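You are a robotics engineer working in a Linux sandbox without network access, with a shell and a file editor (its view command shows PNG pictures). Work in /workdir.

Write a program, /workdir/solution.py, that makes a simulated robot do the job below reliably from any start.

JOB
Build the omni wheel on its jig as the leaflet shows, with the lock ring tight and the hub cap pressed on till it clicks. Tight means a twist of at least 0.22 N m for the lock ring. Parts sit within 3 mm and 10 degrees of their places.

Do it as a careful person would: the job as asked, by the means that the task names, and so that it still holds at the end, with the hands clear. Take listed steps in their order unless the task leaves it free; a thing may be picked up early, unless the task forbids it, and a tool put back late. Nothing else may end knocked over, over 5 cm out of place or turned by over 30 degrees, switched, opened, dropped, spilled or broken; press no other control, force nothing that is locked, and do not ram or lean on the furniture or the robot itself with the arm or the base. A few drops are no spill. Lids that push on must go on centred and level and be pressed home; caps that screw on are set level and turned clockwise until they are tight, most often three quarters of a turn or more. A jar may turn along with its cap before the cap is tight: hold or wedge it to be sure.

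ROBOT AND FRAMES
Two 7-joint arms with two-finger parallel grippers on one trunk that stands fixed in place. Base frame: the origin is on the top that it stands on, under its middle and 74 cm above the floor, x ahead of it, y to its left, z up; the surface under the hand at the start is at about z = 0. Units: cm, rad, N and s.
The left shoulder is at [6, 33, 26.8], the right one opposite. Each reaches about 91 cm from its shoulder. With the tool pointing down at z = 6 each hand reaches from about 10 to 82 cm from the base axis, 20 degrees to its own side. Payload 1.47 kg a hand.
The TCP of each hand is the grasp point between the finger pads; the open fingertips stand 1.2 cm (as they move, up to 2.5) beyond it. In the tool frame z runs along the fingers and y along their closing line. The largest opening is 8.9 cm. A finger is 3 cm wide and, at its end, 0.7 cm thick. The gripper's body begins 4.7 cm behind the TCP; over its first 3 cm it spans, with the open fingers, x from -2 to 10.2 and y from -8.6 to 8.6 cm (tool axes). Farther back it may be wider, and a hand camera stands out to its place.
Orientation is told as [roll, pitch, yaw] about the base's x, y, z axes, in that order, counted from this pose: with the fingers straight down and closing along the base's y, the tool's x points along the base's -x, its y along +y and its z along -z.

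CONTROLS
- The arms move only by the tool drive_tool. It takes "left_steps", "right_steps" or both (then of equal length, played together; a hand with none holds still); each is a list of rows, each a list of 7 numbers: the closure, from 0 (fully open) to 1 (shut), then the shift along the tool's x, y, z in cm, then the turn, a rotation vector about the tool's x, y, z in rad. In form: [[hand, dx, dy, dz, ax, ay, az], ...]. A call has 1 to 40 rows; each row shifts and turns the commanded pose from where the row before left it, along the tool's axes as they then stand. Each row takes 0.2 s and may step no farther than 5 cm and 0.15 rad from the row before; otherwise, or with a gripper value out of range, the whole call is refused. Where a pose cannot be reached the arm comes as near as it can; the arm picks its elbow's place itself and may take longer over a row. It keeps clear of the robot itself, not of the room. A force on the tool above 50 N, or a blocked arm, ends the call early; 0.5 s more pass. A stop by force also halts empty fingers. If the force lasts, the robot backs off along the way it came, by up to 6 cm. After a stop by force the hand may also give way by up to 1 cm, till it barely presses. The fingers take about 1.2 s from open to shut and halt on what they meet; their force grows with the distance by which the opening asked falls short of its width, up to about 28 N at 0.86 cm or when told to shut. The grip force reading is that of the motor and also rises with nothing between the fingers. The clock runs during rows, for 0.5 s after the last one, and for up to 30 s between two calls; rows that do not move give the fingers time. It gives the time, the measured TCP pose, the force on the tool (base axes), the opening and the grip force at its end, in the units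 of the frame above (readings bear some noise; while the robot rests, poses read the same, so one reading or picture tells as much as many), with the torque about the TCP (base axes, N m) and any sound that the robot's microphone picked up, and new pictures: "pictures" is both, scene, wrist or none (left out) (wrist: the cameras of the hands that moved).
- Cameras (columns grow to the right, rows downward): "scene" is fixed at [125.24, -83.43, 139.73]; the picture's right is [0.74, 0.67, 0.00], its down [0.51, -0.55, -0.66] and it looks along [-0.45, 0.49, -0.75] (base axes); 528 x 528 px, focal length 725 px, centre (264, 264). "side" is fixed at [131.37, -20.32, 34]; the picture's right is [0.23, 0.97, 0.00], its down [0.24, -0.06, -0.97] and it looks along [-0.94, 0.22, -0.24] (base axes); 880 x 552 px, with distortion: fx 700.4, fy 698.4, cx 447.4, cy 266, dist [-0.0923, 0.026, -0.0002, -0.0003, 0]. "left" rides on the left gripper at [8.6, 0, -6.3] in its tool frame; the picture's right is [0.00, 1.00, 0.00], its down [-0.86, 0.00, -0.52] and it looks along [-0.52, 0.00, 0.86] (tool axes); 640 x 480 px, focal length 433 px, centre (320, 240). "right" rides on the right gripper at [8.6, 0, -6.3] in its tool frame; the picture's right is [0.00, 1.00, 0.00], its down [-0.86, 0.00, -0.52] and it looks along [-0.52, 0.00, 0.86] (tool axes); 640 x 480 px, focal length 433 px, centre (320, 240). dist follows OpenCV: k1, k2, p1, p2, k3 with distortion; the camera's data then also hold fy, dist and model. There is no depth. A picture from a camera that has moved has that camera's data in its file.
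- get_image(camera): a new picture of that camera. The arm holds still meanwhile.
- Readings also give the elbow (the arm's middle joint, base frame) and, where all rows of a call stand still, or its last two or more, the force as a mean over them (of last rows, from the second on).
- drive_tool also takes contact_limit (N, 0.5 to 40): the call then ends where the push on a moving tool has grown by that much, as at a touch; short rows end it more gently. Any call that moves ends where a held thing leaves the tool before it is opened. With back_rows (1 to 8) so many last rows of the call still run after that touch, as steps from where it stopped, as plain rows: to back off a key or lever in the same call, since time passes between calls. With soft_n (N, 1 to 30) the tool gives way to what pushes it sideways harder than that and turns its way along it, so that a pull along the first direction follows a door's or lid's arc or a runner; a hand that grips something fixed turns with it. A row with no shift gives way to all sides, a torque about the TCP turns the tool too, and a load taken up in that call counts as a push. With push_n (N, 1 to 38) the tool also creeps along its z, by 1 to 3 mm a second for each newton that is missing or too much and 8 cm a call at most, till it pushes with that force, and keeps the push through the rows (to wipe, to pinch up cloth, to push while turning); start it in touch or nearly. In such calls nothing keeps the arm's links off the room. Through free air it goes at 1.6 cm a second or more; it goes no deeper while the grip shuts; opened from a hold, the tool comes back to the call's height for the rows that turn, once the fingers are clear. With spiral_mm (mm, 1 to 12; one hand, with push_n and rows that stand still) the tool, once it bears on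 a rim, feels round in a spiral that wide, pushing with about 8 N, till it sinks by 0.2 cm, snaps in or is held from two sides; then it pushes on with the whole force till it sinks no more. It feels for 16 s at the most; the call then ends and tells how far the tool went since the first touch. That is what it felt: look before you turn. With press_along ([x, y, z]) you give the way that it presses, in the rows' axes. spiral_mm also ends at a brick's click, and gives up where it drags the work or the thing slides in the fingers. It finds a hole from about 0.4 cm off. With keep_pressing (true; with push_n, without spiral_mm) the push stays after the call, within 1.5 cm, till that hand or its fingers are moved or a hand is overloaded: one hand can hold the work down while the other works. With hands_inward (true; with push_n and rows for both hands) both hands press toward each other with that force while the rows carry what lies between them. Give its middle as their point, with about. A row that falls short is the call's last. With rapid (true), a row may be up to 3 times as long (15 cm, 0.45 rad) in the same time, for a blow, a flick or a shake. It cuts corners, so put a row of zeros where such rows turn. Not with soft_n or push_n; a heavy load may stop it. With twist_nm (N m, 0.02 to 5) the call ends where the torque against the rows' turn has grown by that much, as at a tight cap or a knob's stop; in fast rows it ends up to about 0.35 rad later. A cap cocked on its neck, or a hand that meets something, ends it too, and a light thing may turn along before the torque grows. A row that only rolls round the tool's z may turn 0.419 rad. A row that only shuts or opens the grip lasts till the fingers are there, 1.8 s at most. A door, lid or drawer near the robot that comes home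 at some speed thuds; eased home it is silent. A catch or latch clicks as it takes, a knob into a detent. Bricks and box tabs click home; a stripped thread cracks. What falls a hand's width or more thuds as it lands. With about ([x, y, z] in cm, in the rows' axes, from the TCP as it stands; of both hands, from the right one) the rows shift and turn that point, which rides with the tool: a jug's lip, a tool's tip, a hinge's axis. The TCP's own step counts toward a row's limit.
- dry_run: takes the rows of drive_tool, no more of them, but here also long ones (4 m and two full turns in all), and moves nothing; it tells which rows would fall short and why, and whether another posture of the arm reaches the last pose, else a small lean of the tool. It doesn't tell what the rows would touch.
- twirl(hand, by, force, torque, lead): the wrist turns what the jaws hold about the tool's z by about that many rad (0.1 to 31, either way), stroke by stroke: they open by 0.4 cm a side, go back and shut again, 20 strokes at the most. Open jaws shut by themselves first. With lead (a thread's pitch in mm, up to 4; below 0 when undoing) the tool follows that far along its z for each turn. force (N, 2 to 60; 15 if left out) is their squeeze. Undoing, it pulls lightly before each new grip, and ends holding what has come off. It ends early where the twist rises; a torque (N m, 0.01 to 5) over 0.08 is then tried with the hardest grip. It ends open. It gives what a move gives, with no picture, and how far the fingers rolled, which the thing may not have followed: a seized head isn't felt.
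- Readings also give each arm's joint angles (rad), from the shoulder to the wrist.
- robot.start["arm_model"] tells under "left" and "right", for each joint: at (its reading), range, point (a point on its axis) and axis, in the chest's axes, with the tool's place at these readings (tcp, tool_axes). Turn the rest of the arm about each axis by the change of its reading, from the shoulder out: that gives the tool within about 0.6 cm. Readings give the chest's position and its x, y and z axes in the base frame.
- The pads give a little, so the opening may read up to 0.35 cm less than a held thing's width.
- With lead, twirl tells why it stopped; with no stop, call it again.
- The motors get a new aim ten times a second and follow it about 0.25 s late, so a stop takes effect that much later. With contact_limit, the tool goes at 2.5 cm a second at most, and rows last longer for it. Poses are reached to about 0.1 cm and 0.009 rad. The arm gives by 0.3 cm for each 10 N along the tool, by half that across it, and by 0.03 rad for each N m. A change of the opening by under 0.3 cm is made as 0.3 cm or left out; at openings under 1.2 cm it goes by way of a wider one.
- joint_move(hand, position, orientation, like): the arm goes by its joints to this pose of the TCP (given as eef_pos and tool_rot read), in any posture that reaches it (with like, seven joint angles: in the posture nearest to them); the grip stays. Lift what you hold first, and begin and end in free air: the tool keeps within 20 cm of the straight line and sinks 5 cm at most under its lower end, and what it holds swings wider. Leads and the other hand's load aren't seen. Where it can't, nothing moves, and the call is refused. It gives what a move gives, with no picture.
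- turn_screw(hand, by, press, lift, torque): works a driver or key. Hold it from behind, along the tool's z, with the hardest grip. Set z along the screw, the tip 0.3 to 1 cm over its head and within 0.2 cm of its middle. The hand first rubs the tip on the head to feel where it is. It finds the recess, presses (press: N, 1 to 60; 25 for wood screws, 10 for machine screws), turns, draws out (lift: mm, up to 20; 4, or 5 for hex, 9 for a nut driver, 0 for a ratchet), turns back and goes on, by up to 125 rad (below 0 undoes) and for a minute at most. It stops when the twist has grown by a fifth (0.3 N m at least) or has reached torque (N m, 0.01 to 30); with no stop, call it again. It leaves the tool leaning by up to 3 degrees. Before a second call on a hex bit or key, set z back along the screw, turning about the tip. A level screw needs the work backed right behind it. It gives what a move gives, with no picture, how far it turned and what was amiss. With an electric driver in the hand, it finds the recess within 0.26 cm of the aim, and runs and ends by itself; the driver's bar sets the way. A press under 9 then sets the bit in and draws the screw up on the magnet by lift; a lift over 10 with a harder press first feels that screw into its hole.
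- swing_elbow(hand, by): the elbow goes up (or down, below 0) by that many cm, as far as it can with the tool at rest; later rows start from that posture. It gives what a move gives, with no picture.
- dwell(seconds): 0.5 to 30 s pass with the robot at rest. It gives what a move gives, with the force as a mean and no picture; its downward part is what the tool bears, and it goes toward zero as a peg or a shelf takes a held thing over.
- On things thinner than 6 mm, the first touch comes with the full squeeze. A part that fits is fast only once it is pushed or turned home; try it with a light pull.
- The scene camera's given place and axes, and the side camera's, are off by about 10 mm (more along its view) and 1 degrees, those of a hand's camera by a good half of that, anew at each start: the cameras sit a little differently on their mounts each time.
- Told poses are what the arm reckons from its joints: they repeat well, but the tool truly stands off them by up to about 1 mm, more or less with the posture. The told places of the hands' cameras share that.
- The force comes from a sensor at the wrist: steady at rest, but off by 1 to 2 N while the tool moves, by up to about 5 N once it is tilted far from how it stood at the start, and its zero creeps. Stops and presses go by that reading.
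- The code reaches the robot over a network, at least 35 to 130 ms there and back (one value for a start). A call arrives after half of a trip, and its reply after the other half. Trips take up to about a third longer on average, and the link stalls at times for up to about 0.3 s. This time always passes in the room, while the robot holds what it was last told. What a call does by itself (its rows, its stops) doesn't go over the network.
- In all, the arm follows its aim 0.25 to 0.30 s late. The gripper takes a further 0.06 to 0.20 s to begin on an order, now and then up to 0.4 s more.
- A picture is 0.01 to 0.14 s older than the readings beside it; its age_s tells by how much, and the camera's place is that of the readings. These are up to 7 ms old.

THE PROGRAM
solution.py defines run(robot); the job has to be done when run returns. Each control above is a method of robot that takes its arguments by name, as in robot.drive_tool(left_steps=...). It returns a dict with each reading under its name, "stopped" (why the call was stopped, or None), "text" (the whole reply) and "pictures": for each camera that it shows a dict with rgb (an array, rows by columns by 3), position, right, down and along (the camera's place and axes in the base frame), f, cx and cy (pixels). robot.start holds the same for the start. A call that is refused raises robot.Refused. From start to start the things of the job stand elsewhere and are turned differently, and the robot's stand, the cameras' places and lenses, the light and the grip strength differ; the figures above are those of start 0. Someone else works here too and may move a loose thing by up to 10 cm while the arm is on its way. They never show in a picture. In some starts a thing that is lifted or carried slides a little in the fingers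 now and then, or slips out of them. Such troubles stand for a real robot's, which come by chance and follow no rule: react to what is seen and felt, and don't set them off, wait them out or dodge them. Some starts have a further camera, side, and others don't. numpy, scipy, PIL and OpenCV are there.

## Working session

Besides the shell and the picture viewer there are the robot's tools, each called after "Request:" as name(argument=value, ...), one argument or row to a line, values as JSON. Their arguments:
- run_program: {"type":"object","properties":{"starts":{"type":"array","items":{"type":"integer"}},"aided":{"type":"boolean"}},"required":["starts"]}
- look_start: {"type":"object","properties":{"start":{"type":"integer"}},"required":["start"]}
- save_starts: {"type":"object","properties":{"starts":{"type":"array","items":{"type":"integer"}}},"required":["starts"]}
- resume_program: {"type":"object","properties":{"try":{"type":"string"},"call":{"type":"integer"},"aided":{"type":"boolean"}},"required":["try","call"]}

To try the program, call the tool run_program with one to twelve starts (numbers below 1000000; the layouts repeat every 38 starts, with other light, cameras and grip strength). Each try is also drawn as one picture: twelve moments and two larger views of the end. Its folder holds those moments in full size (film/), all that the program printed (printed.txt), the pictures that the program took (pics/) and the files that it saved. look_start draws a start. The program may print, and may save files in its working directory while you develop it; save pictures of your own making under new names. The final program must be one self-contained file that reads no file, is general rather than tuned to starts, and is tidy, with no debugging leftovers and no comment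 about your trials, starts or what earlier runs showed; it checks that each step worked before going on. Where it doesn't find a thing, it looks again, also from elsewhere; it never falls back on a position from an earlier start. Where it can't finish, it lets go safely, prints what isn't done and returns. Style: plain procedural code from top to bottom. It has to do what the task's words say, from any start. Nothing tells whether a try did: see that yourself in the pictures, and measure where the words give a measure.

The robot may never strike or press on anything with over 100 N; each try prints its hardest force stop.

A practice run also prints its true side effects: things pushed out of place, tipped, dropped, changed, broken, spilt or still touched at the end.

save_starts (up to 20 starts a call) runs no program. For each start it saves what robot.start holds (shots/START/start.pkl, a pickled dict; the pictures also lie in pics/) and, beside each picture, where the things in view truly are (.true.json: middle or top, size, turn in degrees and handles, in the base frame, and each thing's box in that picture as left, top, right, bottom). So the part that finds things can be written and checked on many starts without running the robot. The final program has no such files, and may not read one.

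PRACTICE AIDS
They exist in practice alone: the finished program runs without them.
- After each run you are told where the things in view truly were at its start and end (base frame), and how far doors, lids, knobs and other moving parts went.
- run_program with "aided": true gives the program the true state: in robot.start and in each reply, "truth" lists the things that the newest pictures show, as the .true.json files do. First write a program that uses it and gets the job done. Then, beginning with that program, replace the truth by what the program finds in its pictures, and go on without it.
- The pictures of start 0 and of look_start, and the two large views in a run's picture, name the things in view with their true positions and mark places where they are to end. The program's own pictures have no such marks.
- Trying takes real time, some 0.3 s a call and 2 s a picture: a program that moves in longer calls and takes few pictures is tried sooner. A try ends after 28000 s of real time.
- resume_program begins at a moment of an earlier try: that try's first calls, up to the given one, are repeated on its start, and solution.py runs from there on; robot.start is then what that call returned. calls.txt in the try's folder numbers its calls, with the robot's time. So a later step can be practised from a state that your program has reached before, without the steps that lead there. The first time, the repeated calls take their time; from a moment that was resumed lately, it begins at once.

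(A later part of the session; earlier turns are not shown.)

Request:
run_program(
  starts=[0,1,2,3,4,5,6,7],
  aided=true,
)

```text
start 0: the program ran to its end; ended at 961 s after 500 calls; force stops 0; side effects: none; picture: runs/018_start0/film.png
truly, at the start (base frame, cm): wheel hub middle [41.3, -13.4, 2.8], turned 65.0 degrees; grooved plate middle [24.0, -11.8, 0.5], turned -27.0 degrees; cover plate middle [18.3, 11.4, 0.7], turned -5.0 degrees; roller middle [66.2, 2.9, 2.4], turned -87.0 degrees; roller middle [74.2, 3.2, 2.4], turned 93.0 degrees; roller middle [65.9, 7.9, 2.4], turned -87.0 degrees; roller middle [73.9, 8.2, 2.4], turned 93.0 degrees; roller middle [65.7, 12.9, 2.4], turned -87.0 degrees; roller middle [73.7, 13.3, 2.4], turned -87.0 degrees; lock ring middle [32.8, 3.6, 0.6], turned 109.0 degrees; hub cap middle [71.5, -20.3, 0.8], turned -43.0 degrees; wheel leaflet middle [59.8, 34.2, 13.3], turned 0.0 degrees; roller board middle [69.9, 8.0, 0.7], turned 3.0 degrees
truly, at the end (base frame, cm): wheel hub middle [55.4, 13.4, 3.3], turned 58.0 degrees; grooved plate middle [55.4, 13.1, 2.2], turned -2.0 degrees; cover plate middle [55.4, 13.4, 3.3], turned -61.0 degrees; roller middle [57.9, 8.8, 3.4], turned -73.0 degrees; roller middle [58.2, 17.4, 1.4], turned -122.0 degrees; roller middle [60.6, 13.0, 2.4], turned -169.0 degrees; roller middle [52.9, 17.5, 1.4], turned -66.0 degrees; roller middle [52.8, 8.9, 3.4], turned -124.0 degrees; roller middle [50.3, 13.3, 2.3], turned -140.0 degrees; lock ring middle [55.4, 13.6, 4.5], turned 94.0 degrees; hub cap middle [71.5, -20.3, 0.8], turned -43.0 degrees; wheel leaflet middle [59.8, 34.2, 13.3], turned 0.0 degrees; roller board middle [69.9, 8.2,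 0.7], turned 3.0 degrees
[252] roller: it doesn't sit right
[389] lock ring: it doesn't get tight
[396] lock ring: it is not where it seemed to be
[408] lock ring: it is not where it seemed to be
[412] lock ring: it is not where it seemed to be
[412] lock ring: no hand reaches it
[422] lock ring: it is not where it seemed to be
[422] lock ring: no hand reaches it
[433] lock ring: it is not where it seemed to be
[437] lock ring: it is not where it seemed to be
[437] lock ring: no hand reaches it
[446] lock ring: it is not where it seemed to be
[466] lock ring: it is not where it seemed to be
[466] lock ring: no hand reaches it
[499] lock ring: it is not where it seemed to be
[499] Stopped: the lock ring could not be put on. Not put on: lock ring, hub cap.

start 1: the program ran to its end; ended at 1163 s after 614 calls; force stops 0; side effects: none; picture: runs/018_start1/film.png
truly, at the start (base frame, cm): wheel hub middle [31.8, 14.8, 2.8], turned -154.0 degrees; grooved plate middle [-9.3, 18.3, 0.5], turned -15.0 degrees; cover plate middle [18.6, 27.4, 0.7], turned 134.0 degrees; roller middle [33.3, -25.7, 2.4], turned -112.0 degrees; roller middle [40.7, -28.7, 2.4], turned 68.0 degrees; roller middle [35.1, -21.0, 2.4], turned -112.0 degrees; roller middle [42.5, -24.1, 2.4], turned 68.0 degrees; roller middle [37.0, -16.4, 2.4], turned -112.0 degrees; roller middle [44.4, -19.3, 2.4], turned -112.0 degrees; lock ring middle [49.2, -1.3, 0.6], turned 31.0 degrees; hub cap middle [11.5, 5.8, 0.8], turned -99.0 degrees; wheel leaflet middle [51.6, 21.3, 13.3], turned -44.0 degrees; roller board middle [38.8, -22.6, 0.7], turned -22.0 degrees
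truly, at the end (base frame, cm): grooved plate middle [25.8, 4.6, 4.2], turned 8.0 degrees; cover plate middle [25.8, 4.6, 5.3], turned -111.0 degrees; roller middle [20.7, 3.9, 4.3], turned -172.0 degrees; roller middle [23.9, -0.2, 4.3], turned 69.0 degrees; roller middle [27.7, 9.5, 4.3], turned 69.0 degrees; roller middle [31.0, 5.4, 4.3], turned -172.0 degrees; roller middle [22.5, 8.7, 4.3], turned -52.0 degrees; roller middle [29.0, 0.6, 4.3], turned -52.0 degrees; lock ring middle [25.8, 4.6, 6.5], turned -11.0 degrees; hub cap middle [25.8, 4.6, 8.2], turned -68.0 degrees
[42] hub: no hand reaches it
[96] grooved plate: no free way for the left arm
[456] hub cap: the left hand fell short
[467] hub cap: it is not where it seemed to be
[480] hub cap: it is not where it seemed to be
[484] hub cap: it is not where it seemed to be
[489] hub cap: it is not where it seemed to be
[497] hub cap: it is not where it seemed to be
[497] hub cap: no hand reaches it
[503] hub cap: no hand reaches it
[503] hub cap: no hand reaches it
[514] hub cap: no hand reaches it
[520] hub cap: no hand reaches it
[614] Stopped: the hub cap could not be put on. Not put on: hub cap.

start 2: the program ran to its end; ended at 946 s after 557 calls; force stops 0; side effects: none; picture: runs/018_start2/film.png
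truly, at the start (base frame, cm): wheel hub middle [37.5, -22.6, 2.8], turned -166.0 degrees; grooved plate middle [16.4, 8.9, 0.5], turned 93.0 degrees; cover plate middle [35.3, 16.6, 0.7], turned 51.0 degrees; roller middle [25.3, -40.9, 2.4], turned 169.0 degrees; roller middle [23.7, -48.7, 2.4], turned -11.0 degrees; roller middle [30.2, -41.9, 2.4], turned 169.0 degrees; roller middle [28.6, -49.7, 2.4], turned -11.0 degrees; roller middle [35.1, -42.8, 2.4], turned 169.0 degrees; roller middle [33.6, -50.7, 2.4], turned 169.0 degrees; lock ring middle [10.1, -23.8, 0.6], turned 73.0 degrees; hub cap middle [7.8, -8.4, 0.8], turned -58.0 degrees; wheel leaflet middle [55.6, -22.2, 13.3], turned -91.0 degrees; roller board middle [29.4, -45.8, 0.7], turned -101.0 degrees
truly, at the end (base frame, cm): wheel hub middle [26.5, -20.0, 5.3], turned -154.0 degrees; grooved plate middle [26.5, -20.0, 4.1], turned 27.0 degrees; cover plate middle [26.5, -20.1, 5.3], turned 26.0 degrees; roller middle [30.9, -22.9, 4.3], turned -33.0 degrees; roller middle [26.2, -25.2, 4.3], turned -93.0 degrees; roller middle [22.1, -17.2, 4.3], turned -33.0 degrees; roller middle [31.1, -17.7, 4.3], turned -153.0 degrees; roller middle [26.8, -14.9, 4.3], turned 87.0 degrees; roller middle [21.8, -22.4, 4.3], turned -153.0 degrees; lock ring middle [26.5, -20.0, 6.5], turned -59.0 degrees; hub cap middle [26.5, -20.0, 8.2], turned -43.0 degrees; roller board middle [29.5, -45.8, 0.7], turned -101.0 degrees
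[336] lock ring: it is not where it seemed to be
[431] hub cap: the left hand fell short
[437] hub cap: it is not where it seemed to be
[446] hub cap: it is not where it seemed to be
[446] hub cap: no hand reaches it
[462] hub cap: no hand reaches it
[472] hub cap: no hand reaches it
[503] hub cap: it is not where it seemed to be
[503] hub cap: no hand reaches it
[557] Stopped: the hub cap could not be put on. Not put on: hub cap.

start 3: the program ran to its end; ended at 578 s after 468 calls; force stops 0; side effects: none; picture: runs/018_start3/film.png
truly, at the start (base frame, cm): wheel hub middle [52.2, 8.0, 2.8], turned -104.0 degrees; grooved plate middle [85.9, 13.8, 0.5], turned 125.0 degrees; cover plate middle [81.7, -8.1, 0.7], turned 17.0 degrees; roller middle [37.7, 13.3, 2.4], turned 93.0 degrees; roller middle [29.7, 13.0, 2.4], turned -87.0 degrees; roller middle [37.9, 8.3, 2.4], turned 93.0 degrees; roller middle [29.9, 8.0, 2.4], turned -87.0 degrees; roller middle [38.1, 3.3, 2.4], turned 93.0 degrees; roller middle [30.1, 3.0, 2.4], turned 93.0 degrees; lock ring middle [23.3, -9.7, 0.6], turned 40.0 degrees; hub cap middle [63.4, -12.7, 0.8], turned -66.0 degrees; wheel leaflet middle [42.0, -35.1, 13.3], turned 177.0 degrees; roller board middle [33.9, 8.2, 0.7], turned -177.0 degrees
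truly, at the end (base frame, cm): wheel hub middle [50.0, -6.5, 5.3], turned -120.0 degrees; grooved plate middle [50.0, -6.5, 4.2], turned 0.0 degrees; cover plate middle [88.7, -3.2, 0.7], turned 18.0 degrees; roller middle [52.6, -2.0, 4.3], turned -120.0 degrees; roller middle [55.3, -6.5, 4.3], turned 180.0 degrees; roller middle [44.8, -6.4, 4.3], turned 180.0 degrees; roller middle [52.5, -11.0, 4.3], turned -61.0 degrees; roller middle [47.4, -2.0, 4.3], turned -60.0 degrees; roller middle [47.4, -10.9, 4.3], turned -120.0 degrees; lock ring middle [23.3, -9.7, 0.6], turned 40.0 degrees; hub cap middle [63.4, -12.7, 0.8], turned -66.0 degrees; wheel leaflet middle [42.0, -35.1, 13.3], turned 177.0 degrees
[240] roller: it doesn't sit right
[333] cover plate: the grip is not right
[339] cover plate: no hand reaches it
[339] cover plate: no hand reaches it
[346] cover plate: no hand reaches it
[351] cover plate: no hand reaches it
[468] Stopped: the cover plate could not be put on. Not put on: cover plate, lock ring, hub cap.

start 4: the program ran to its end; ended at 845 s after 553 calls; force stops 0; side effects: none; picture: runs/018_start4/film.png
truly, at the start (base frame, cm): wheel hub middle [40.8, -27.7, 2.8], turned -114.0 degrees; grooved plate middle [17.9, -14.1, 0.5], turned -102.0 degrees; cover plate middle [36.4, -6.1, 0.7], turned -96.0 degrees; roller middle [27.6, -50.5, 2.4], turned 164.0 degrees; roller middle [25.3, -58.1, 2.4], turned -16.0 degrees; roller middle [32.4, -51.9, 2.4], turned 164.0 degrees; roller middle [30.1, -59.5, 2.4], turned -16.0 degrees; roller middle [37.2, -53.3, 2.4], turned 164.0 degrees; roller middle [35.0, -61.0, 2.4], turned 164.0 degrees; lock ring middle [26.3, -39.8, 0.6], turned 118.0 degrees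; hub cap middle [17.7, -40.4, 0.8], turned 94.0 degrees; wheel leaflet middle [56.8, -35.1, 13.3], turned -91.0 degrees; roller board middle [31.3, -55.7, 0.7], turned -106.0 degrees
truly, at the end (base frame, cm): wheel hub middle [31.5, -25.0, 5.3], turned -95.0 degrees; grooved plate middle [31.5, -25.0, 4.1], turned -94.0 degrees; cover plate middle [31.5, -25.0, 5.3], turned -94.0 degrees; roller middle [31.2, -30.2, 4.3], turned -94.0 degrees; roller middle [35.8, -27.9, 4.3], turned -34.0 degrees; roller middle [26.9, -27.2, 4.3], turned -154.0 degrees; roller middle [31.9, -19.9, 4.3], turned 86.0 degrees; roller middle [27.2, -22.0, 4.3], turned -34.0 degrees; roller middle [36.2, -22.8, 4.3], turned 26.0 degrees; lock ring middle [31.5, -25.0, 6.5], turned 90.0 degrees; hub cap middle [17.7, -40.4, 0.8], turned 94.0 degrees; wheel leaflet middle [56.8, -35.1, 13.3], turned -91.0 degrees
[54] hub: it has been moved
[414] hub cap: joint_move was refused: it found no way there; nothing moved
[429] hub cap: joint_move was refused: it found no way there; nothing moved
[444] hub cap: joint_move was refused: it found no way there; nothing moved
[550] Stopped: the hub cap could not be put on. Not put on: hub cap.

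start 5: the program ran to its end; ended at 643 s after 461 calls; force stops 0; side effects: none; picture: runs/018_start5/film.png
truly, at the start (base frame, cm): wheel hub middle [41.2, -18.1, 2.8], turned 141.0 degrees; grooved plate middle [70.7, 11.4, 0.5], turned 45.0 degrees; cover plate middle [78.4, -14.2, 0.7], turned -116.0 degrees; roller middle [33.9, -0.1, 2.4], turned 64.0 degrees; roller middle [26.8, 3.4, 2.4], turned -116.0 degrees; roller middle [31.8, -4.6, 2.4], turned 64.0 degrees; roller middle [24.6, -1.1, 2.4], turned -116.0 degrees; roller middle [29.6, -9.1, 2.4], turned 64.0 degrees; roller middle [22.4, -5.7, 2.4], turned 64.0 degrees; lock ring middle [25.1, -18.1, 0.6], turned -146.0 degrees; hub cap middle [54.0, 9.2, 0.8], turned 125.0 degrees; wheel leaflet middle [42.4, -33.9, 13.3], turned -180.0 degrees; roller board middle [28.2, -2.9, 0.7], turned 154.0 degrees
truly, at the end (base frame, cm): wheel hub middle [50.0, -6.5, 5.3], turned -179.0 degrees; grooved plate middle [50.0, -6.6, 4.2], turned 0.0 degrees; cover plate middle [50.0, -6.6, 5.3], turned 61.0 degrees; roller middle [52.7, -11.0, 4.3], turned -60.0 degrees; roller middle [55.2, -6.5, 4.3], turned 0.0 degrees; roller middle [47.4, -11.1, 4.3], turned 60.0 degrees; roller middle [44.8, -6.6, 4.3], turned 1.0 degrees; roller middle [47.4, -2.1, 4.3], turned 121.0 degrees; roller middle [52.5, -2.1, 4.3], turned 60.0 degrees; lock ring middle [25.1, -18.1, 0.6], turned -146.0 degrees; hub cap middle [54.0, 9.2, 0.8], turned 125.0 degrees; wheel leaflet middle [42.4, -33.9, 13.3], turned -180.0 degrees
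[321] cover plate: the right hand fell short
[323] cover plate: no hand reaches it
[355] cover plate: no hand reaches it
[372] cover plate: no hand reaches it
[377] cover plate: no hand reaches it
[461] Stopped: the cover plate could not be put on. Not put on: cover plate, lock ring, hub cap.

start 6: the program ran to its end; ended at 1206 s after 890 calls; force stops 0; side effects: none; picture: runs/018_start6/film.png
truly, at the start (base frame, cm): wheel hub middle [18.8, -10.2, 2.8], turned 81.0 degrees; grooved plate middle [10.3, 13.9, 0.5], turned 111.0 degrees; cover plate middle [32.0, 3.1, 0.7], turned -66.0 degrees; roller middle [15.6, -42.9, 2.4], turned -168.0 degrees; roller middle [17.2, -50.7, 2.4], turned 12.0 degrees; roller middle [20.5, -41.8, 2.4], turned -168.0 degrees; roller middle [22.1, -49.7, 2.4], turned 12.0 degrees; roller middle [25.4, -40.8, 2.4], turned -168.0 degrees; roller middle [27.0, -48.7, 2.4], turned -168.0 degrees; lock ring middle [28.6, -30.9, 0.6], turned -22.0 degrees; hub cap middle [16.8, -24.1, 0.8], turned -113.0 degrees; wheel leaflet middle [54.7, -16.1, 13.3], turned -89.0 degrees; roller board middle [21.3, -45.8, 0.7], turned -78.0 degrees
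truly, at the end (base frame, cm): wheel hub middle [26.5, -15.0, 5.3], turned 30.0 degrees; grooved plate middle [26.5, -15.0, 4.2], turned 88.0 degrees; cover plate middle [32.0, 3.1, 0.7], turned -66.0 degrees; roller middle [22.1, -12.3, 4.3], turned -27.0 degrees; roller middle [30.9, -17.8, 4.4], turned 144.0 degrees; roller middle [26.3, -20.2, 4.3], turned 86.0 degrees; roller middle [21.9, -17.5, 4.2], turned 29.0 degrees; roller middle [32.1, -13.2, 2.2], turned 98.0 degrees; lock ring middle [28.6, -30.9, 0.6], turned -22.0 degrees; hub cap middle [16.8, -24.1, 0.8], turned -113.0 degrees; roller board middle [21.3, -45.8, 0.7], turned -78.0 degrees
[69] grooved plate: no hand reaches it
[170] roller: it is not where it seemed to be
[201] roller: it doesn't sit right
[240] roller: it doesn't sit right
[346] roller: it doesn't sit right
[387] roller: it doesn't sit right
[436] roller: it doesn't sit right
[449] roller: no hand reaches it
[469] roller: the fingers met something
[491] roller: the fingers met something
[532] roller: it doesn't sit right
[558] roller: the fingers met something
[573] roller: no hand reaches it
[586] roller: no hand reaches it
[599] roller: it is not where it seemed to be
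[658] roller: no hand reaches it
[671] roller: it is not where it seemed to be
[684] roller: it is not where it seemed to be
[704] roller: the fingers met something
[719] roller: no hand reaches it
[737] roller: it has been moved
[761] roller: the fingers met something
[890] Stopped: the roller could not be put on. Not put on: roller, cover plate, lock ring, hub cap.

start 7: the program ran to its end; ended at 1078 s after 624 calls; force stops 0; side effects: none; picture: runs/018_start7/film.png
truly, at the start (base frame, cm): wheel hub middle [28.2, -14.7, 2.8], turned 44.0 degrees; grooved plate middle [36.8, 10.7, 0.5], turned -68.0 degrees; cover plate middle [55.3, 27.6, 0.7], turned -130.0 degrees; roller middle [29.8, -29.2, 2.4], turned 159.0 degrees; roller middle [26.8, -36.6, 2.4], turned -21.0 degrees; roller middle [34.4, -31.0, 2.4], turned 159.0 degrees; roller middle [31.4, -38.5, 2.4], turned -21.0 degrees; roller middle [39.1, -32.9, 2.4], turned 159.0 degrees; roller middle [36.2, -40.3, 2.4], turned 159.0 degrees; lock ring middle [50.0, -24.4, 0.6], turned 150.0 degrees; hub cap middle [38.0, -18.5, 0.8], turned 60.0 degrees; wheel leaflet middle [68.8, -5.7, 13.3], turned -85.0 degrees; roller board middle [32.9, -34.8, 0.7], turned -111.0 degrees
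truly, at the end (base frame, cm): wheel hub middle [41.5, -5.0, 5.3], turned 24.0 degrees; grooved plate middle [41.5, -5.0, 4.2], turned -98.0 degrees; cover plate middle [41.5, -5.0, 5.3], turned -159.0 degrees; roller middle [45.5, -8.2, 4.3], turned -38.0 degrees; roller middle [40.8, -10.1, 4.3], turned 82.0 degrees; roller middle [37.5, -1.8, 4.3], turned -38.0 degrees; roller middle [46.3, -3.1, 4.3], turned 22.0 degrees; roller middle [36.7, -6.9, 4.3], turned 22.0 degrees; roller middle [42.3, 0.2, 4.3], turned 82.0 degrees; lock ring middle [41.5, -5.0, 6.6], turned 52.0 degrees; hub cap middle [38.0, -18.5, 0.8], turned 60.0 degrees
[264] roller: it doesn't sit right
[365] lock ring: it slipped out of the fingers
[450] lock ring: it doesn't get tight
[452] lock ring: no hand reaches it
[452] lock ring: no hand reaches it
[458] lock ring: no hand reaches it
[463] lock ring: no hand reaches it
[475] lock ring: it is not where it seemed to be
[485] lock ring: it is not where it seemed to be
[490] lock ring: it is not where it seemed to be
[504] lock ring: no hand reaches it
[516] lock ring: no hand reaches it
[624] Stopped: the lock ring could not be put on. Not put on: lock ring, hub cap.
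```

```bash
cd /workdir && awk '/cover plate done/{f=1} f' runs/018_start0/log.txt | cut -c1-230 | head -36; echo; awk '/cover plate done/{f=1} f' runs/018_start1/log.txt | cut -c1-230 | head -52
```

```text
[337 t=453 r=528] mount =========== cover plate done
[337 t=453 r=528] plan_grip lock ring (32.18 3.43 0.00 y0.0 t0.0) right tilt 0.0 direct True q [ 0.95  0.3   0.    2.33 -0.    0.51  1.99]
[341 t=458 r=532]   fit locate lock ring [80] (32.82 3.51 0.00 y0.0 t0.0) 0.96   err 0.02 -0.09 0.00 
[341 t=458 r=533] plan_grip lock ring (32.82 3.51 0.00 y0.0 t0.0) right tilt 0.0 direct True q [ 0.94  0.31 -0.    2.31  0.    0.52  1.98]
[346 t=462 r=536]   fit take lock ring [80, 81] (32.79 3.54 -0.08 y0.0 t0.0) 0.91   err -0.01 -0.06 -0.08 
[346 t=462 r=536]   fit take lock ring [81] (32.80 3.49 0.00 y0.0 t0.0) 0.77   err 0.00 -0.11 0.00 
[351 t=468 r=542]   fit take lock ring [82] (32.88 3.51 0.00 y0.0 t0.0) 0.58   err 0.08 -0.09 0.00 
[351 t=468 r=542]   fit seen_in_hand lock ring [82] (32.88 3.51 0.00 y-0.0 t1.3) 0.83   err 0.08 -0.09 0.00 
[351 t=468 r=542]   fit seen_in_hand lock ring [82] (32.88 3.51 0.00 y0.0 t1.4) 0.79   err 0.08 -0.09 0.00 
[355 t=472 r=548]   fit seen_in_hand lock ring [83] (50.08 6.42 12.07 y-14.9 t0.4) 0.76   err 0.08 -0.08 -0.03 
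[355 t=472 r=548]   fit seen_in_hand lock ring [83] (50.07 6.42 12.07 y-14.9 t0.3) 0.74   err 0.07 -0.08 -0.03 
[355 t=472 r=548] check_load [-0.02 -0.01 -0.04  0.    0.    0.  ] w 4.52
[355 t=472 r=549]   fit remeasure cover plate [83] (50.06 6.45 4.60 y0.2 t0.0) 0.64   err 0.06 -0.15 0.00 yaw 0 
[355 t=472 r=549]   fit remeasure cover plate [83] (50.06 6.45 4.60 y0.2 t0.0) 0.66   err 0.06 -0.15 0.00 yaw 0 
[355 t=472 r=549]   fit remeasure cover plate [83] (50.06 6.45 4.60 y0.2 t0.0) 0.67   err 0.06 -0.15 0.00 yaw 0 
[355 t=472 r=549]   fit remeasure cover plate [83] (50.06 6.45 4.60 y0.2 t0.0) 0.68   err 0.06 -0.15 0.00 yaw 0 
[355 t=472 r=549]   fit remeasure cover plate [83] (50.06 6.45 4.60 y0.2 t0.0) 0.64   err 0.06 -0.15 0.00 yaw 0 
[358 t=475 r=552]   fit seen_in_hand lock ring [84] (50.05 6.36 8.92 y-14.9 t1.4) 0.71   err 0.05 -0.14 0.02 
[358 t=475 r=552]   fit seen_in_hand lock ring [84] (50.05 6.35 8.93 y-14.9 t1.5) 0.70   err 0.05 -0.15 0.03 
[358 t=475 r=552] check_load [-0.02 -0.01 -0.01  0.    0.    0.  ] w 4.52
[360 t=478 r=559]     drive_tool {'contact_limit': 4} (50.03 6.46 9.49 y-75.2 t0.2) F [-0.2, 1.2, 0.2] T [-0.12, -0.03, 0.01] stopped in row 10 (right hand): touch
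[360 t=478 r=559] bring (50.06 6.45 6.90 y-14.8 t0.0) part (50.02 6.50 6.84 y-14.9 t0.1) q [ 0.74  0.55 -0.01  1.69  0.01  0.91  2.04]
[363 t=545 r=743]     twirl {} (50.03 6.58 9.30 y-75.9 t1.0) F [-0.6, 0.3, -0.3] T [-0.07, -0.1, -0.01] fingers rolled: 15.708 | strokes: 6
[364 t=610 r=878]     twirl {} (50.11 6.47 9.21 y-76.6 t1.8) F [-0.6, 0.2, 0.2] T [-0.04, -0.09, 0.0] fingers rolled: 15.708 | strokes: 6
[365 t=652 r=953]     twirl {} (50.11 6.41 9.89 y-24.9 t1.7) F [-0.8, 0.5, 0.5] T [-0.02, -0.21, 0.0] fingers rolled: 6.161 | strokes: 3 | stopped: the grip shut on nothing
[371 t=658 r=959]   fit judge lock ring [85, 86] (50.03 6.47 6.00 y-0.0 t0.6) 0.88   err 0.03 -0.03 -0.00 
[371 t=658 r=959] judge lock ring True [-0.03  0.02 -0.    0.   -0.01  0.  ]
[372 t=663 r=962]     drive_tool {'contact_limit': 6} (50.11 6.50 9.87 y-24.9 t0.2) F [-1.3, 0.1, 0.9] T [-0.11, -0.09, 0.0] stopped in row 6 (right hand): touch
[373 t=680 r=983]     twirl {} (50.07 6.48 9.92 y-25.0 t0.1) F [-0.8, 0.7, 0.1] T [-0.12, -0.13, 0.0] fingers rolled: 3.142 | strokes: 3
[374 t=698 r=1003]     twirl {} (50.06 6.45 9.89 y-24.8 t0.3) F [-0.9, 0.3, 0.2] T [-0.05, -0.15, 0.0] fingers rolled: 3.142 | strokes: 3
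[375 t=716 r=1026]     twirl {} (50.15 6.45 9.92 y-25.0 t0.8) F [-0.8, 0.5, 0.3] T [-0.09, -0.14, 0.0] fingers rolled: 3.142 | strokes: 3
[381 t=720 r=1029]   fit judge lock ring [87, 88] (50.05 6.47 6.03 y0.0 t1.0) 0.91   err 0.05 -0.03 0.03 
[381 t=720 r=1029] judge lock ring True [-0.01  0.02  0.03 -0.02 -0.01  0.  ]
[382 t=725 r=1032]     drive_tool {'contact_limit': 6} (50.05 6.47 9.58 y-25.0 t0.2) F [-1.2, 0.1, 1.2] T [-0.1, -0.13, 0.0] stopped in row 6 (right hand): touch
[383 t=746 r=1056]     twirl {} (50.03 6.54 9.89 y35.8 t0.4) F [-0.1, 1.2, 0.7] T [-0.05, -0.17, 0.0] fingers rolled: 2.094 | strokes: 2 | stopped: the grip shut on nothing
[389 t=750 r=1064]   fit judge lock ring [89, 90] (50.06 6.45 6.00 y0.0 t0.0) 0.00   err -5.34 -7.15 2.60 tilt 13 

[381 t=611 r=778] mount =========== cover plate done
[381 t=611 r=779] plan_grip lock ring (48.79 -1.62 0.00 y0.0 t0.0) left tilt 0.0 direct True q [ 0.68  0.55  0.    1.91 -0.    0.68 -1.41]
[390 t=628 r=789]   fit locate lock ring [83] (49.15 -1.43 0.00 y0.0 t0.0) 0.96   err -0.05 -0.13 0.00 
[390 t=628 r=790] plan_grip lock ring (49.15 -1.43 0.00 y0.0 t0.0) left tilt 0.0 direct True q [ 0.67  0.56  0.    1.9  -0.    0.68 -1.42]
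[395 t=633 r=793]   fit take lock ring [83, 84] (49.18 -1.41 -0.07 y0.0 t0.0) 0.97   err -0.02 -0.11 -0.07 
[395 t=633 r=793]   fit take lock ring [84] (49.15 -1.45 0.00 y0.0 t0.0) 0.79   err -0.05 -0.15 0.00 
[400 t=640 r=798]   fit take lock ring [85] (49.11 -1.42 0.00 y0.0 t0.0) 0.61   err -0.09 -0.12 0.00 
[400 t=640 r=798]   fit seen_in_hand lock ring [85] (49.11 -1.43 0.01 y0.0 t1.4) 0.79   err -0.09 -0.13 0.01 
[400 t=640 r=798]   fit seen_in_hand lock ring [85] (49.13 -1.40 -0.02 y-0.0 t1.0) 0.81   err -0.07 -0.10 -0.02 
[404 t=645 r=802]   fit seen_in_hand lock ring [86] (25.81 4.81 12.02 y-15.0 t0.7) 0.79   err -0.09 -0.09 -0.08 
[404 t=645 r=802]   fit seen_in_hand lock ring [86] (25.82 4.82 12.01 y-14.9 t0.5) 0.79   err -0.08 -0.08 -0.09 
[404 t=645 r=802] check_load [ 0.02 -0.01 -0.09  0.    0.   -0.  ] w 4.6
[404 t=645 r=802]   fit remeasure cover plate [86] (25.69 4.57 4.60 y135.0 t0.0) 0.91   err -0.11 -0.13 0.00 yaw -0 
[404 t=645 r=802]   fit remeasure cover plate [86] (25.69 4.57 4.60 y135.0 t0.0) 0.91   err -0.11 -0.13 0.00 yaw -0 
[404 t=645 r=802]   fit remeasure cover plate [86] (25.69 4.57 4.60 y135.0 t0.0) 0.90   err -0.11 -0.13 0.00 yaw -0 
[404 t=645 r=802]   fit remeasure cover plate [86] (25.69 4.57 4.60 y135.0 t0.0) 0.92   err -0.11 -0.13 0.00 yaw -0 
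[404 t=645 r=802]   fit remeasure cover plate [86] (25.69 4.57 4.60 y135.0 t0.0) 0.92   err -0.11 -0.13 0.00 yaw -0 
[407 t=647 r=805]   fit seen_in_hand lock ring [87] (25.65 4.51 8.91 y-14.9 t1.4) 0.77   err -0.15 -0.09 0.01 
[407 t=647 r=805]   fit seen_in_hand lock ring [87] (25.65 4.51 8.91 y-14.9 t1.4) 0.75   err -0.15 -0.09 0.01 
[407 t=647 r=805] check_load [-0.    0.   -0.04  0.    0.   -0.  ] w 4.6
[409 t=651 r=809]     drive_tool {'contact_limit': 4} (25.71 4.50 9.35 y-134.7 t0.2) F [0.0, 0.2, -0.1] T [-0.03, 0.04, -0.01] stopped in row 10 (left hand): touch
[409 t=651 r=809] bring (25.69 4.57 6.90 y-15.0 t0.0) part (25.69 4.53 6.87 y-15.0 t0.2) q [ 0.94 -0.17  0.03  2.66  0.    0.65 -1.39]
[412 t=718 r=928]     twirl {} (25.85 4.53 9.15 y-134.5 t1.2) F [0.5, 0.0, -1.0] T [-0.01, 0.07, -0.01] fingers rolled: 15.708 | strokes: 6
[413 t=782 r=1034]     twirl {} (25.92 4.53 9.12 y-134.6 t0.2) F [0.3, 0.0, -0.7] T [0.0, 0.07, -0.01] fingers rolled: 15.708 | strokes: 6
[414 t=821 r=1099]     twirl {} (25.77 4.51 8.95 y-122.0 t0.5) F [0.3, 0.0, -1.1] T [0.0, 0.07, -0.02] fingers rolled: 6.615 | strokes: 4 | stopped: the twist at the wrist rose to the torque asked for
[420 t=825 r=1103]   fit judge lock ring [88, 89] (25.75 4.51 5.97 y-0.0 t0.7) 0.93   err -0.05 -0.09 -0.03 
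[420 t=825 r=1103] judge lock ring True [ 0.06 -0.06 -0.03 -0.    0.01  0.  ]
[420 t=825 r=1103] mount =========== lock ring done
[420 t=825 r=1111] plan_grip hub cap (11.86 5.80 0.00 y0.0 t0.0) left tilt -0.1 direct True q [ 1.57 -0.18 -0.26  2.95  0.15  0.35  1.7 ]
[424 t=837 r=1117]   fit locate hub cap [90] (11.58 5.78 0.00 y0.0 t0.0) 0.97   err 0.08 -0.02 0.00 
[424 t=837 r=1123] plan_grip hub cap (11.58 5.78 0.00 y0.0 t0.0) left tilt -0.1 direct True q [ 1.58 -0.19 -0.25  2.95  0.15  0.35  1.71]
[429 t=846 r=1127]   fit take hub cap [90, 91] (11.55 5.77 -0.10 y0.0 t0.0) 0.98   err 0.05 -0.03 -0.10 
[429 t=846 r=1127]   fit take hub cap [91] (11.62 5.81 0.00 y0.0 t0.0) 1.00   err 0.12 0.01 0.00 
[434 t=852 r=1131]   fit take hub cap [92] (11.63 5.77 0.00 y0.0 t0.0) 1.00   err 0.03 -0.03 0.00 
[434 t=852 r=1131]   fit seen_in_hand hub cap [92] (11.73 5.82 0.10 y0.0 t0.5) 0.99   err 0.13 0.02 0.10 
[434 t=852 r=1131]   fit seen_in_hand hub cap [92] (11.72 5.82 0.09 y0.0 t0.4) 0.99   err 0.12 0.02 0.09 
[438 t=856 r=1134]   fit seen_in_hand hub cap [93] (25.72 4.53 12.08 y29.9 t1.5) 1.00   err 0.02 0.03 -0.02 
[438 t=856 r=1134]   fit seen_in_hand hub cap [93] (25.73 4.53 12.09 y29.9 t1.4) 1.00   err 0.03 0.03 -0.01 
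[438 t=856 r=1134] check_load [-0.02  0.04 -0.03  0.    0.    0.  ] w 2.79
[438 t=856 r=1135]   fit remeasure lock ring [93] (25.81 4.62 6.00 y-0.0 t0.0) 0.89   err 0.01 0.02 0.00 
[441 t=858 r=1137]   fit seen_in_hand hub cap [94] (25.82 4.67 8.81 y30.2 t0.9) 0.97   err 0.02 0.07 0.01 
[441 t=858 r=1137]   fit seen_in_hand hub cap [94] (25.82 4.67 8.81 y30.2 t0.9) 0.96   err 0.02 0.07 0.01 
[441 t=858 r=1137] check_load [-0.02  0.04  0.01  0.    0.    0.  ] w 2.79
[443 t=861 r=1139] bring (25.81 4.62 8.00 y30.0 t0.0) part (25.82 4.61 7.56 y29.8 t0.3) q [ 0.87 -0.23  0.06  2.68  0.17  0.66  1.84]
[444 t=863 r=1142]     drive_tool {'push_n': 10} (25.82 4.49 10.43 y59.7 t5.5) F [-3.2, 4.3, 9.6] T [0.13, 0.11, 0.01] heard: snap
[451 t=870 r=1148]   fit judge hub cap [95, 96] (25.94 4.78 7.62 y-0.0 t2.0) 0.75   err 0.14 0.18 0.22 
[451 t=870 r=1148] judge hub cap False [ 0.13  0.16  0.22  0.02 -0.02  0.  ]
[454 t=875 r=1151]     drive_tool {'contact_limit': 4} (25.85 4.58 11.36 y59.6 t0.1) F [-0.1, 0.5, -0.4] T [-0.04, 0.03, -0.01] stopped in row 10 (left hand): touch
[455 t=877 r=1154]     drive_tool {'push_n': 30} (25.95 4.51 11.37 y59.6 t0.2) F [-7.1, 10.7, 29.4] T [0.22, 0.24, 0.03] 
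[456 t=878 r=1155] !! hub cap: the left hand fell short
[458 t=878 r=1161] plan_grip hub cap (19.73 20.14 0.00 y0.0 t0.0) right tilt -0.1 direct True q [ 1.33  0.59 -0.    1.81 -0.03  0.84 -0.22]
[467 t=898 r=1172] !! hub cap: it is not where it seemed to be
```

```bash
cd /workdir && for s in 2 4 7; do echo "--- $s"; awk '/cover plate done/{f=1} f' runs/018_start$s/log.txt | grep -v -E "seen_in_hand|remeasure|fit take" | cut -c1-230 | head -30; done; cat runs/018_start0/calls.txt | sed -n 361,366p | cut -c1-300
```

```text
--- 2
[332 t=427 r=512] mount =========== cover plate done
[332 t=427 r=518] plan_grip lock ring (9.98 -24.35 0.00 y0.0 t0.0) right tilt -0.6 direct False q [ 1.09 -0.26 -0.01  3.01  0.03  0.99  0.02]
[336 t=438 r=527] !! lock ring: it is not where it seemed to be
[338 t=438 r=535] plan_grip lock ring (10.34 -21.18 0.00 y0.0 t0.0) left tilt 0.0 direct True q [ 1.56  0.54 -0.07  1.94  0.06  0.67  0.4 ]
[349 t=464 r=555]   fit locate lock ring [80] (10.20 -23.90 0.00 y0.0 t0.0) 0.88   err 0.10 -0.10 0.00 
[349 t=464 r=563] plan_grip lock ring (10.20 -23.90 0.00 y0.0 t0.0) left tilt -0.3 direct False q [1.46 0.52 0.02 2.04 0.45 0.37 2.12]
[364 t=491 r=588] check_load [-0.05  0.03 -0.13 -0.    0.    0.  ] w 4.48
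[367 t=497 r=595]     drive_tool {'contact_limit': 3} (13.25 -16.72 2.93 y-59.6 t17.1) F [0.1, 0.3, 0.6] T [-0.09, 0.0, -0.01] stopped in row 8 (left hand): touch
[369 t=500 r=598] plan_grip lock ring (13.43 -16.95 0.00 y-120.1 t0.0) left tilt 0.0 direct True q [ 1.42  0.44  0.    2.1  -0.    0.6   0.9 ]
[373 t=504 r=603]   fit locate lock ring [84] (13.54 -17.05 0.00 y0.0 t0.0) 0.90   err 0.14 -0.05 0.00 
[373 t=504 r=603] plan_grip lock ring (13.54 -17.05 0.00 y0.0 t0.0) left tilt 0.0 direct True q [ 1.42  0.44  0.    2.1  -0.    0.6  -1.2 ]
[388 t=524 r=624] check_load [ 0.   -0.01 -0.1   0.    0.    0.  ] w 4.44
[391 t=526 r=629] check_load [ 0.   -0.   -0.04  0.    0.    0.  ] w 4.44
[393 t=530 r=637]     drive_tool {'contact_limit': 4} (26.43 -20.07 9.47 y-133.7 t0.5) F [0.2, 0.5, 0.7] T [-0.05, 0.11, 0.0] stopped in row 10 (left hand): touch
[393 t=530 r=637] bring (26.56 -20.15 6.90 y16.5 t0.0) part (26.56 -20.09 6.88 y16.2 t0.3) q [ 1.22  0.48 -0.02  1.8  -0.    0.87 -1.13]
[396 t=600 r=764]     twirl {} (26.51 -20.01 9.14 y-133.9 t0.3) F [0.5, 0.1, 0.4] T [-0.03, 0.08, 0.0] fingers rolled: 15.708 | strokes: 7
[397 t=666 r=877]     twirl {} (26.52 -19.97 8.77 y-134.4 t0.1) F [0.3, 0.5, 0.5] T [-0.07, 0.05, 0.01] fingers rolled: 15.708 | strokes: 7
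[398 t=705 r=953]     twirl {} (26.55 -19.94 8.67 y-116.1 t0.5) F [0.5, 0.5, 0.5] T [-0.07, 0.07, 0.0] fingers rolled: 6.702 | strokes: 5 | stopped: the twist at the wrist rose to the torque asked for
[404 t=710 r=956]   fit judge lock ring [89, 90] (26.53 -20.16 6.07 y-0.0 t1.7) 0.87   err 0.03 -0.16 0.07 
[404 t=710 r=956] judge lock ring True [-0.03 -0.01  0.07 -0.03  0.02  0.  ]
[404 t=710 r=956] mount =========== lock ring done
[404 t=710 r=961] plan_grip hub cap (8.03 -8.45 0.00 y0.0 t0.0) left tilt -0.2 direct True q [ 1.36  0.3   0.16  2.27 -0.08  0.78  0.02]
[408 t=718 r=965]   fit locate hub cap [91] (7.87 -8.50 0.00 y0.0 t0.0) 1.00   err 0.07 -0.10 0.00 
[408 t=718 r=971] plan_grip hub cap (7.87 -8.50 0.00 y0.0 t0.0) left tilt -0.2 direct True q [ 1.37  0.3   0.16  2.27 -0.08  0.78  0.02]
[422 t=738 r=983] check_load [ 0.01 -0.    0.05  0.05  0.    0.  ] w 2.81
[425 t=740 r=985] check_load [-0.02  0.    0.05  0.   -0.    0.  ] w 2.81
[427 t=743 r=987] bring (26.60 -20.12 8.00 y15.0 t0.0) part (26.54 -20.14 7.57 y14.9 t0.2) q [ 1.17  0.6   0.05  1.52 -0.06  1.21 -0.07]
[428 t=745 r=990]     drive_tool {'push_n': 10} (26.50 -20.00 10.62 y-75.0 t11.5) F [-0.7, 4.4, 10.3] T [0.03, 0.05, 0.0] 
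[429 t=746 r=993]     drive_tool {'push_n': 16} (26.50 -20.01 10.47 y-75.0 t11.5) F [-1.9, 7.0, 14.8] T [0.02, 0.05, 0.01] heard: snap
[431 t=749 r=995] !! hub cap: the left hand fell short
--- 4
[373 t=482 r=551] mount =========== cover plate done
[373 t=482 r=553] plan_grip lock ring (26.32 -40.03 0.00 y0.0 t0.0) right tilt 0.0 direct True q [ 0.32 -0.53 -0.97  3.08 -0.89  0.56  1.8 ]
[380 t=493 r=562]   fit locate lock ring [84] (26.27 -39.95 0.00 y0.0 t0.0) 0.84   err -0.03 -0.15 0.00 
[380 t=493 r=564] plan_grip lock ring (26.27 -39.95 0.00 y0.0 t0.0) right tilt 0.0 direct True q [ 0.31 -0.53 -0.97  3.09 -0.89  0.57  1.8 ]
[394 t=509 r=579] check_load [-0.    0.   -0.02  0.   -0.   -0.  ] w 4.61
[397 t=512 r=582] check_load [ 0.01 -0.   -0.02  0.   -0.   -0.  ] w 4.61
[399 t=515 r=588]     drive_tool {'contact_limit': 4} (31.43 -24.96 9.44 y-88.5 t0.4) F [-0.3, -0.8, 1.0] T [0.07, 0.03, 0.0] stopped in row 10 (right hand): touch
[399 t=515 r=588] bring (31.50 -24.99 6.90 y1.2 t0.0) part (31.52 -24.99 6.89 y1.2 t0.2) q [ 0.31 -0.49 -0.    2.92  0.01  0.7   1.84]
[402 t=582 r=727]     twirl {} (31.43 -24.95 9.16 y-89.0 t0.6) F [0.0, -0.1, 0.0] T [0.02, 0.0, 0.01] fingers rolled: 15.708 | strokes: 7
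[403 t=648 r=828]     twirl {} (31.39 -24.84 8.93 y-88.8 t0.9) F [0.1, -0.3, 0.2] T [0.06, 0.01, 0.01] fingers rolled: 15.708 | strokes: 7
[404 t=687 r=893]     twirl {} (31.45 -24.84 8.89 y-77.7 t1.6) F [0.2, -0.2, 0.1] T [0.03, 0.02, 0.01] fingers rolled: 6.754 | strokes: 5 | stopped: the twist at the wrist rose to the torque asked for
[410 t=691 r=897]   fit judge lock ring [89, 90] (31.47 -25.00 6.04 y0.0 t2.1) 0.81   err -0.03 0.00 0.04 
[410 t=691 r=897] judge lock ring True [-0.02 -0.01  0.04 -0.02 -0.03  0.  ]
[410 t=691 r=897] mount =========== lock ring done
[410 t=691 r=900] plan_grip hub cap (17.79 -40.39 0.00 y0.0 t0.0) left tilt 0.2 direct True q [ 1.4   1.16 -0.05  0.85  0.22  0.99 -0.81]
[414 t=700 r=905] !! hub cap: joint_move was refused: it found no way there; nothing moved
[424 t=710 r=918] plan_grip hub cap (17.75 -40.29 0.00 y0.0 t0.0) left tilt 0.2 direct True q [ 1.4   1.15 -0.05  0.86  0.21  0.99 -0.81]
[429 t=722 r=923] !! hub cap: joint_move was refused: it found no way there; nothing moved
[438 t=731 r=933] plan_grip hub cap (17.58 -40.36 0.00 y0.0 t0.0) left tilt 0.2 direct True q [ 1.41  1.15 -0.05  0.86  0.21  0.99 -0.81]
[444 t=744 r=939] !! hub cap: joint_move was refused: it found no way there; nothing moved
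[550 t=845 r=1042] !! Stopped: the hub cap could not be put on. Not put on: hub cap.
[550 t=845 r=1042] end
--- 7
[347 t=482 r=543] mount =========== cover plate done
[347 t=482 r=544] plan_grip lock ring (50.09 -23.86 0.00 y0.0 t0.0) right tilt 0.0 direct True q [ 0.2   0.3   0.    2.32 -0.    0.52  1.78]
[354 t=494 r=553]   fit locate lock ring [80] (49.96 -24.55 0.00 y0.0 t0.0) 0.86   err -0.04 -0.15 0.00 
[354 t=494 r=553] plan_grip lock ring (49.96 -24.55 0.00 y0.0 t0.0) right tilt 0.0 direct True q [ 0.19  0.3   0.    2.33 -0.    0.51  1.76]
[365 t=507 r=563]     drive_tool {} (49.99 -24.56 11.60 y-90.3 t0.1) F [0.0, -0.8, 0.3] T [0.15, -0.01, 0.0] stopped in row 4 (right hand): the held thing left the tool
[365 t=507 r=563] !! lock ring: it slipped out of the fingers
[366 t=510 r=565] plan_grip lock ring (49.99 -24.56 0.00 y0.0 t0.0) right tilt 0.0 direct True q [ 0.19  0.3   0.    2.33 -0.    0.51  1.76]
[370 t=514 r=569]   fit locate lock ring [83] (57.94 -25.01 0.00 y0.0 t0.0) 0.98   err 0.04 -0.21 0.00 tilt 180 
[370 t=514 r=575] plan_grip lock ring (57.94 -25.01 0.00 y0.0 t0.0) left tilt -0.5 direct False q [ 0.98  1.21 -0.1   0.84 -0.42  0.84 -1.94]
[387 t=544 r=602] check_load [-0.    0.    0.01  0.    0.    0.  ] w 4.6
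[390 t=550 r=607]     drive_tool {'contact_limit': 3} (46.91 -20.93 3.03 y-150.8 t29.0) F [0.7, 1.1, 0.8] T [-0.13, 0.13, -0.03] stopped in row 8 (left hand): touch
[392 t=553 r=610] plan_grip lock ring (47.07 -20.75 0.00 y29.7 t0.0) left tilt 0.0 direct True q [ 0.92  0.96  0.    1.18 -0.    1.   -0.13]
[396 t=558 r=615]   fit locate lock ring [87] (47.14 -20.74 0.00 y0.0 t0.0) 0.92   err -0.06 0.06 0.00 tilt 180 
[396 t=558 r=615] plan_grip lock ring (47.14 -20.74 0.00 y0.0 t0.0) left tilt 0.0 direct True q [ 0.92  0.96 -0.    1.18  0.    1.   -0.13]
[410 t=574 r=633] check_load [ 0.02  0.01 -0.06  0.    0.   -0.  ] w 4.6
[413 t=577 r=637] check_load [ 0.03  0.02 -0.01  0.    0.   -0.  ] w 4.6
[415 t=580 r=644] bring (41.47 -5.06 6.90 y-1.1 t0.0) part (41.50 -5.02 6.51 y-1.5 t0.1) q [ 0.79  0.35  0.04  2.01 -0.01  0.79 -0.24]
[418 t=610 r=732]     twirl {} (41.52 -5.08 9.93 y-69.6 t0.5) F [0.7, 0.5, 0.4] T [-0.05, 0.09, 0.01] fingers rolled: 2.827 | strokes: 4 | stopped: it turns too hard, or the strokes slip, at about 0.17 N m
[424 t=615 r=736]   fit judge lock ring [92, 93] (41.54 -5.09 6.21 y0.0 t2.4) 0.87   err 0.04 -0.09 0.21 tilt 180 
[424 t=615 r=736] judge lock ring True [ 0.07 -0.02  0.21 -0.04 -0.01  0.  ]
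[425 t=620 r=743]     drive_tool {'contact_limit': 6} (41.56 -5.13 9.61 y-69.6 t0.1) F [0.7, 0.3, 1.4] T [-0.09, 0.07, 0.01] stopped in row 6 (left hand): touch
[426 t=648 r=794]     twirl {} (41.51 -5.00 9.96 y-120.9 t0.2) F [0.5, 0.3, 0.2] T [-0.03, 0.05, 0.01] fingers rolled: 3.665 | strokes: 4 | stopped: it turns too hard, or the strokes slip, at about 0.18 N m
[432 t=652 r=797]   fit judge lock ring [94, 95] (41.41 -5.07 6.19 y-0.0 t2.0) 0.86   err -0.09 -0.07 0.19 tilt 180 
[432 t=652 r=797] judge lock ring True [-0.06 -0.01  0.19 -0.03  0.02  0.  ]
[433 t=658 r=804]     drive_tool {'contact_limit': 6} (41.54 -5.06 9.61 y-120.9 t0.0) F [0.3, 0.5, 1.3] T [-0.02, 0.08, 0.02] stopped in row 6 (left hand): touch
[434 t=679 r=859]     twirl {} (41.58 -5.11 9.95 y-60.0 t0.3) F [0.5, -0.1, 3.2] T [-0.06, 0.01, 0.03] fingers rolled: 2.094 | strokes: 2 | stopped: the grip shut on nothing
[440 t=684 r=864]   fit judge lock ring [96, 97] (41.59 -5.09 6.22 y0.0 t2.5) 0.89   err 0.09 -0.09 0.22 tilt 180 
[440 t=684 r=864] judge lock ring False [ 0.12 -0.02  0.22 -0.04 -0.01  0.  ]
[441 t=690 r=869]     drive_tool {'contact_limit': 6} (41.56 -5.09 9.92 y-60.1 t0.1) F [0.4, 1.1, 1.6] T [-0.03, 0.09, 0.02] stopped in row 6 (left hand): touch
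[442 t=710 r=911]     twirl {} (41.47 -4.94 9.97 y120.2 t0.3) F [0.6, 0.3, -0.1] T [-0.01, 0.06, 0.02] fingers rolled: 6.283 | strokes: 3
361 479.5 s drive_tool
362 480.6 s drive_tool
363 544.9 s twirl
364 609.8 s twirl
365 652.5 s twirl
366 654.1 s drive_tool
```

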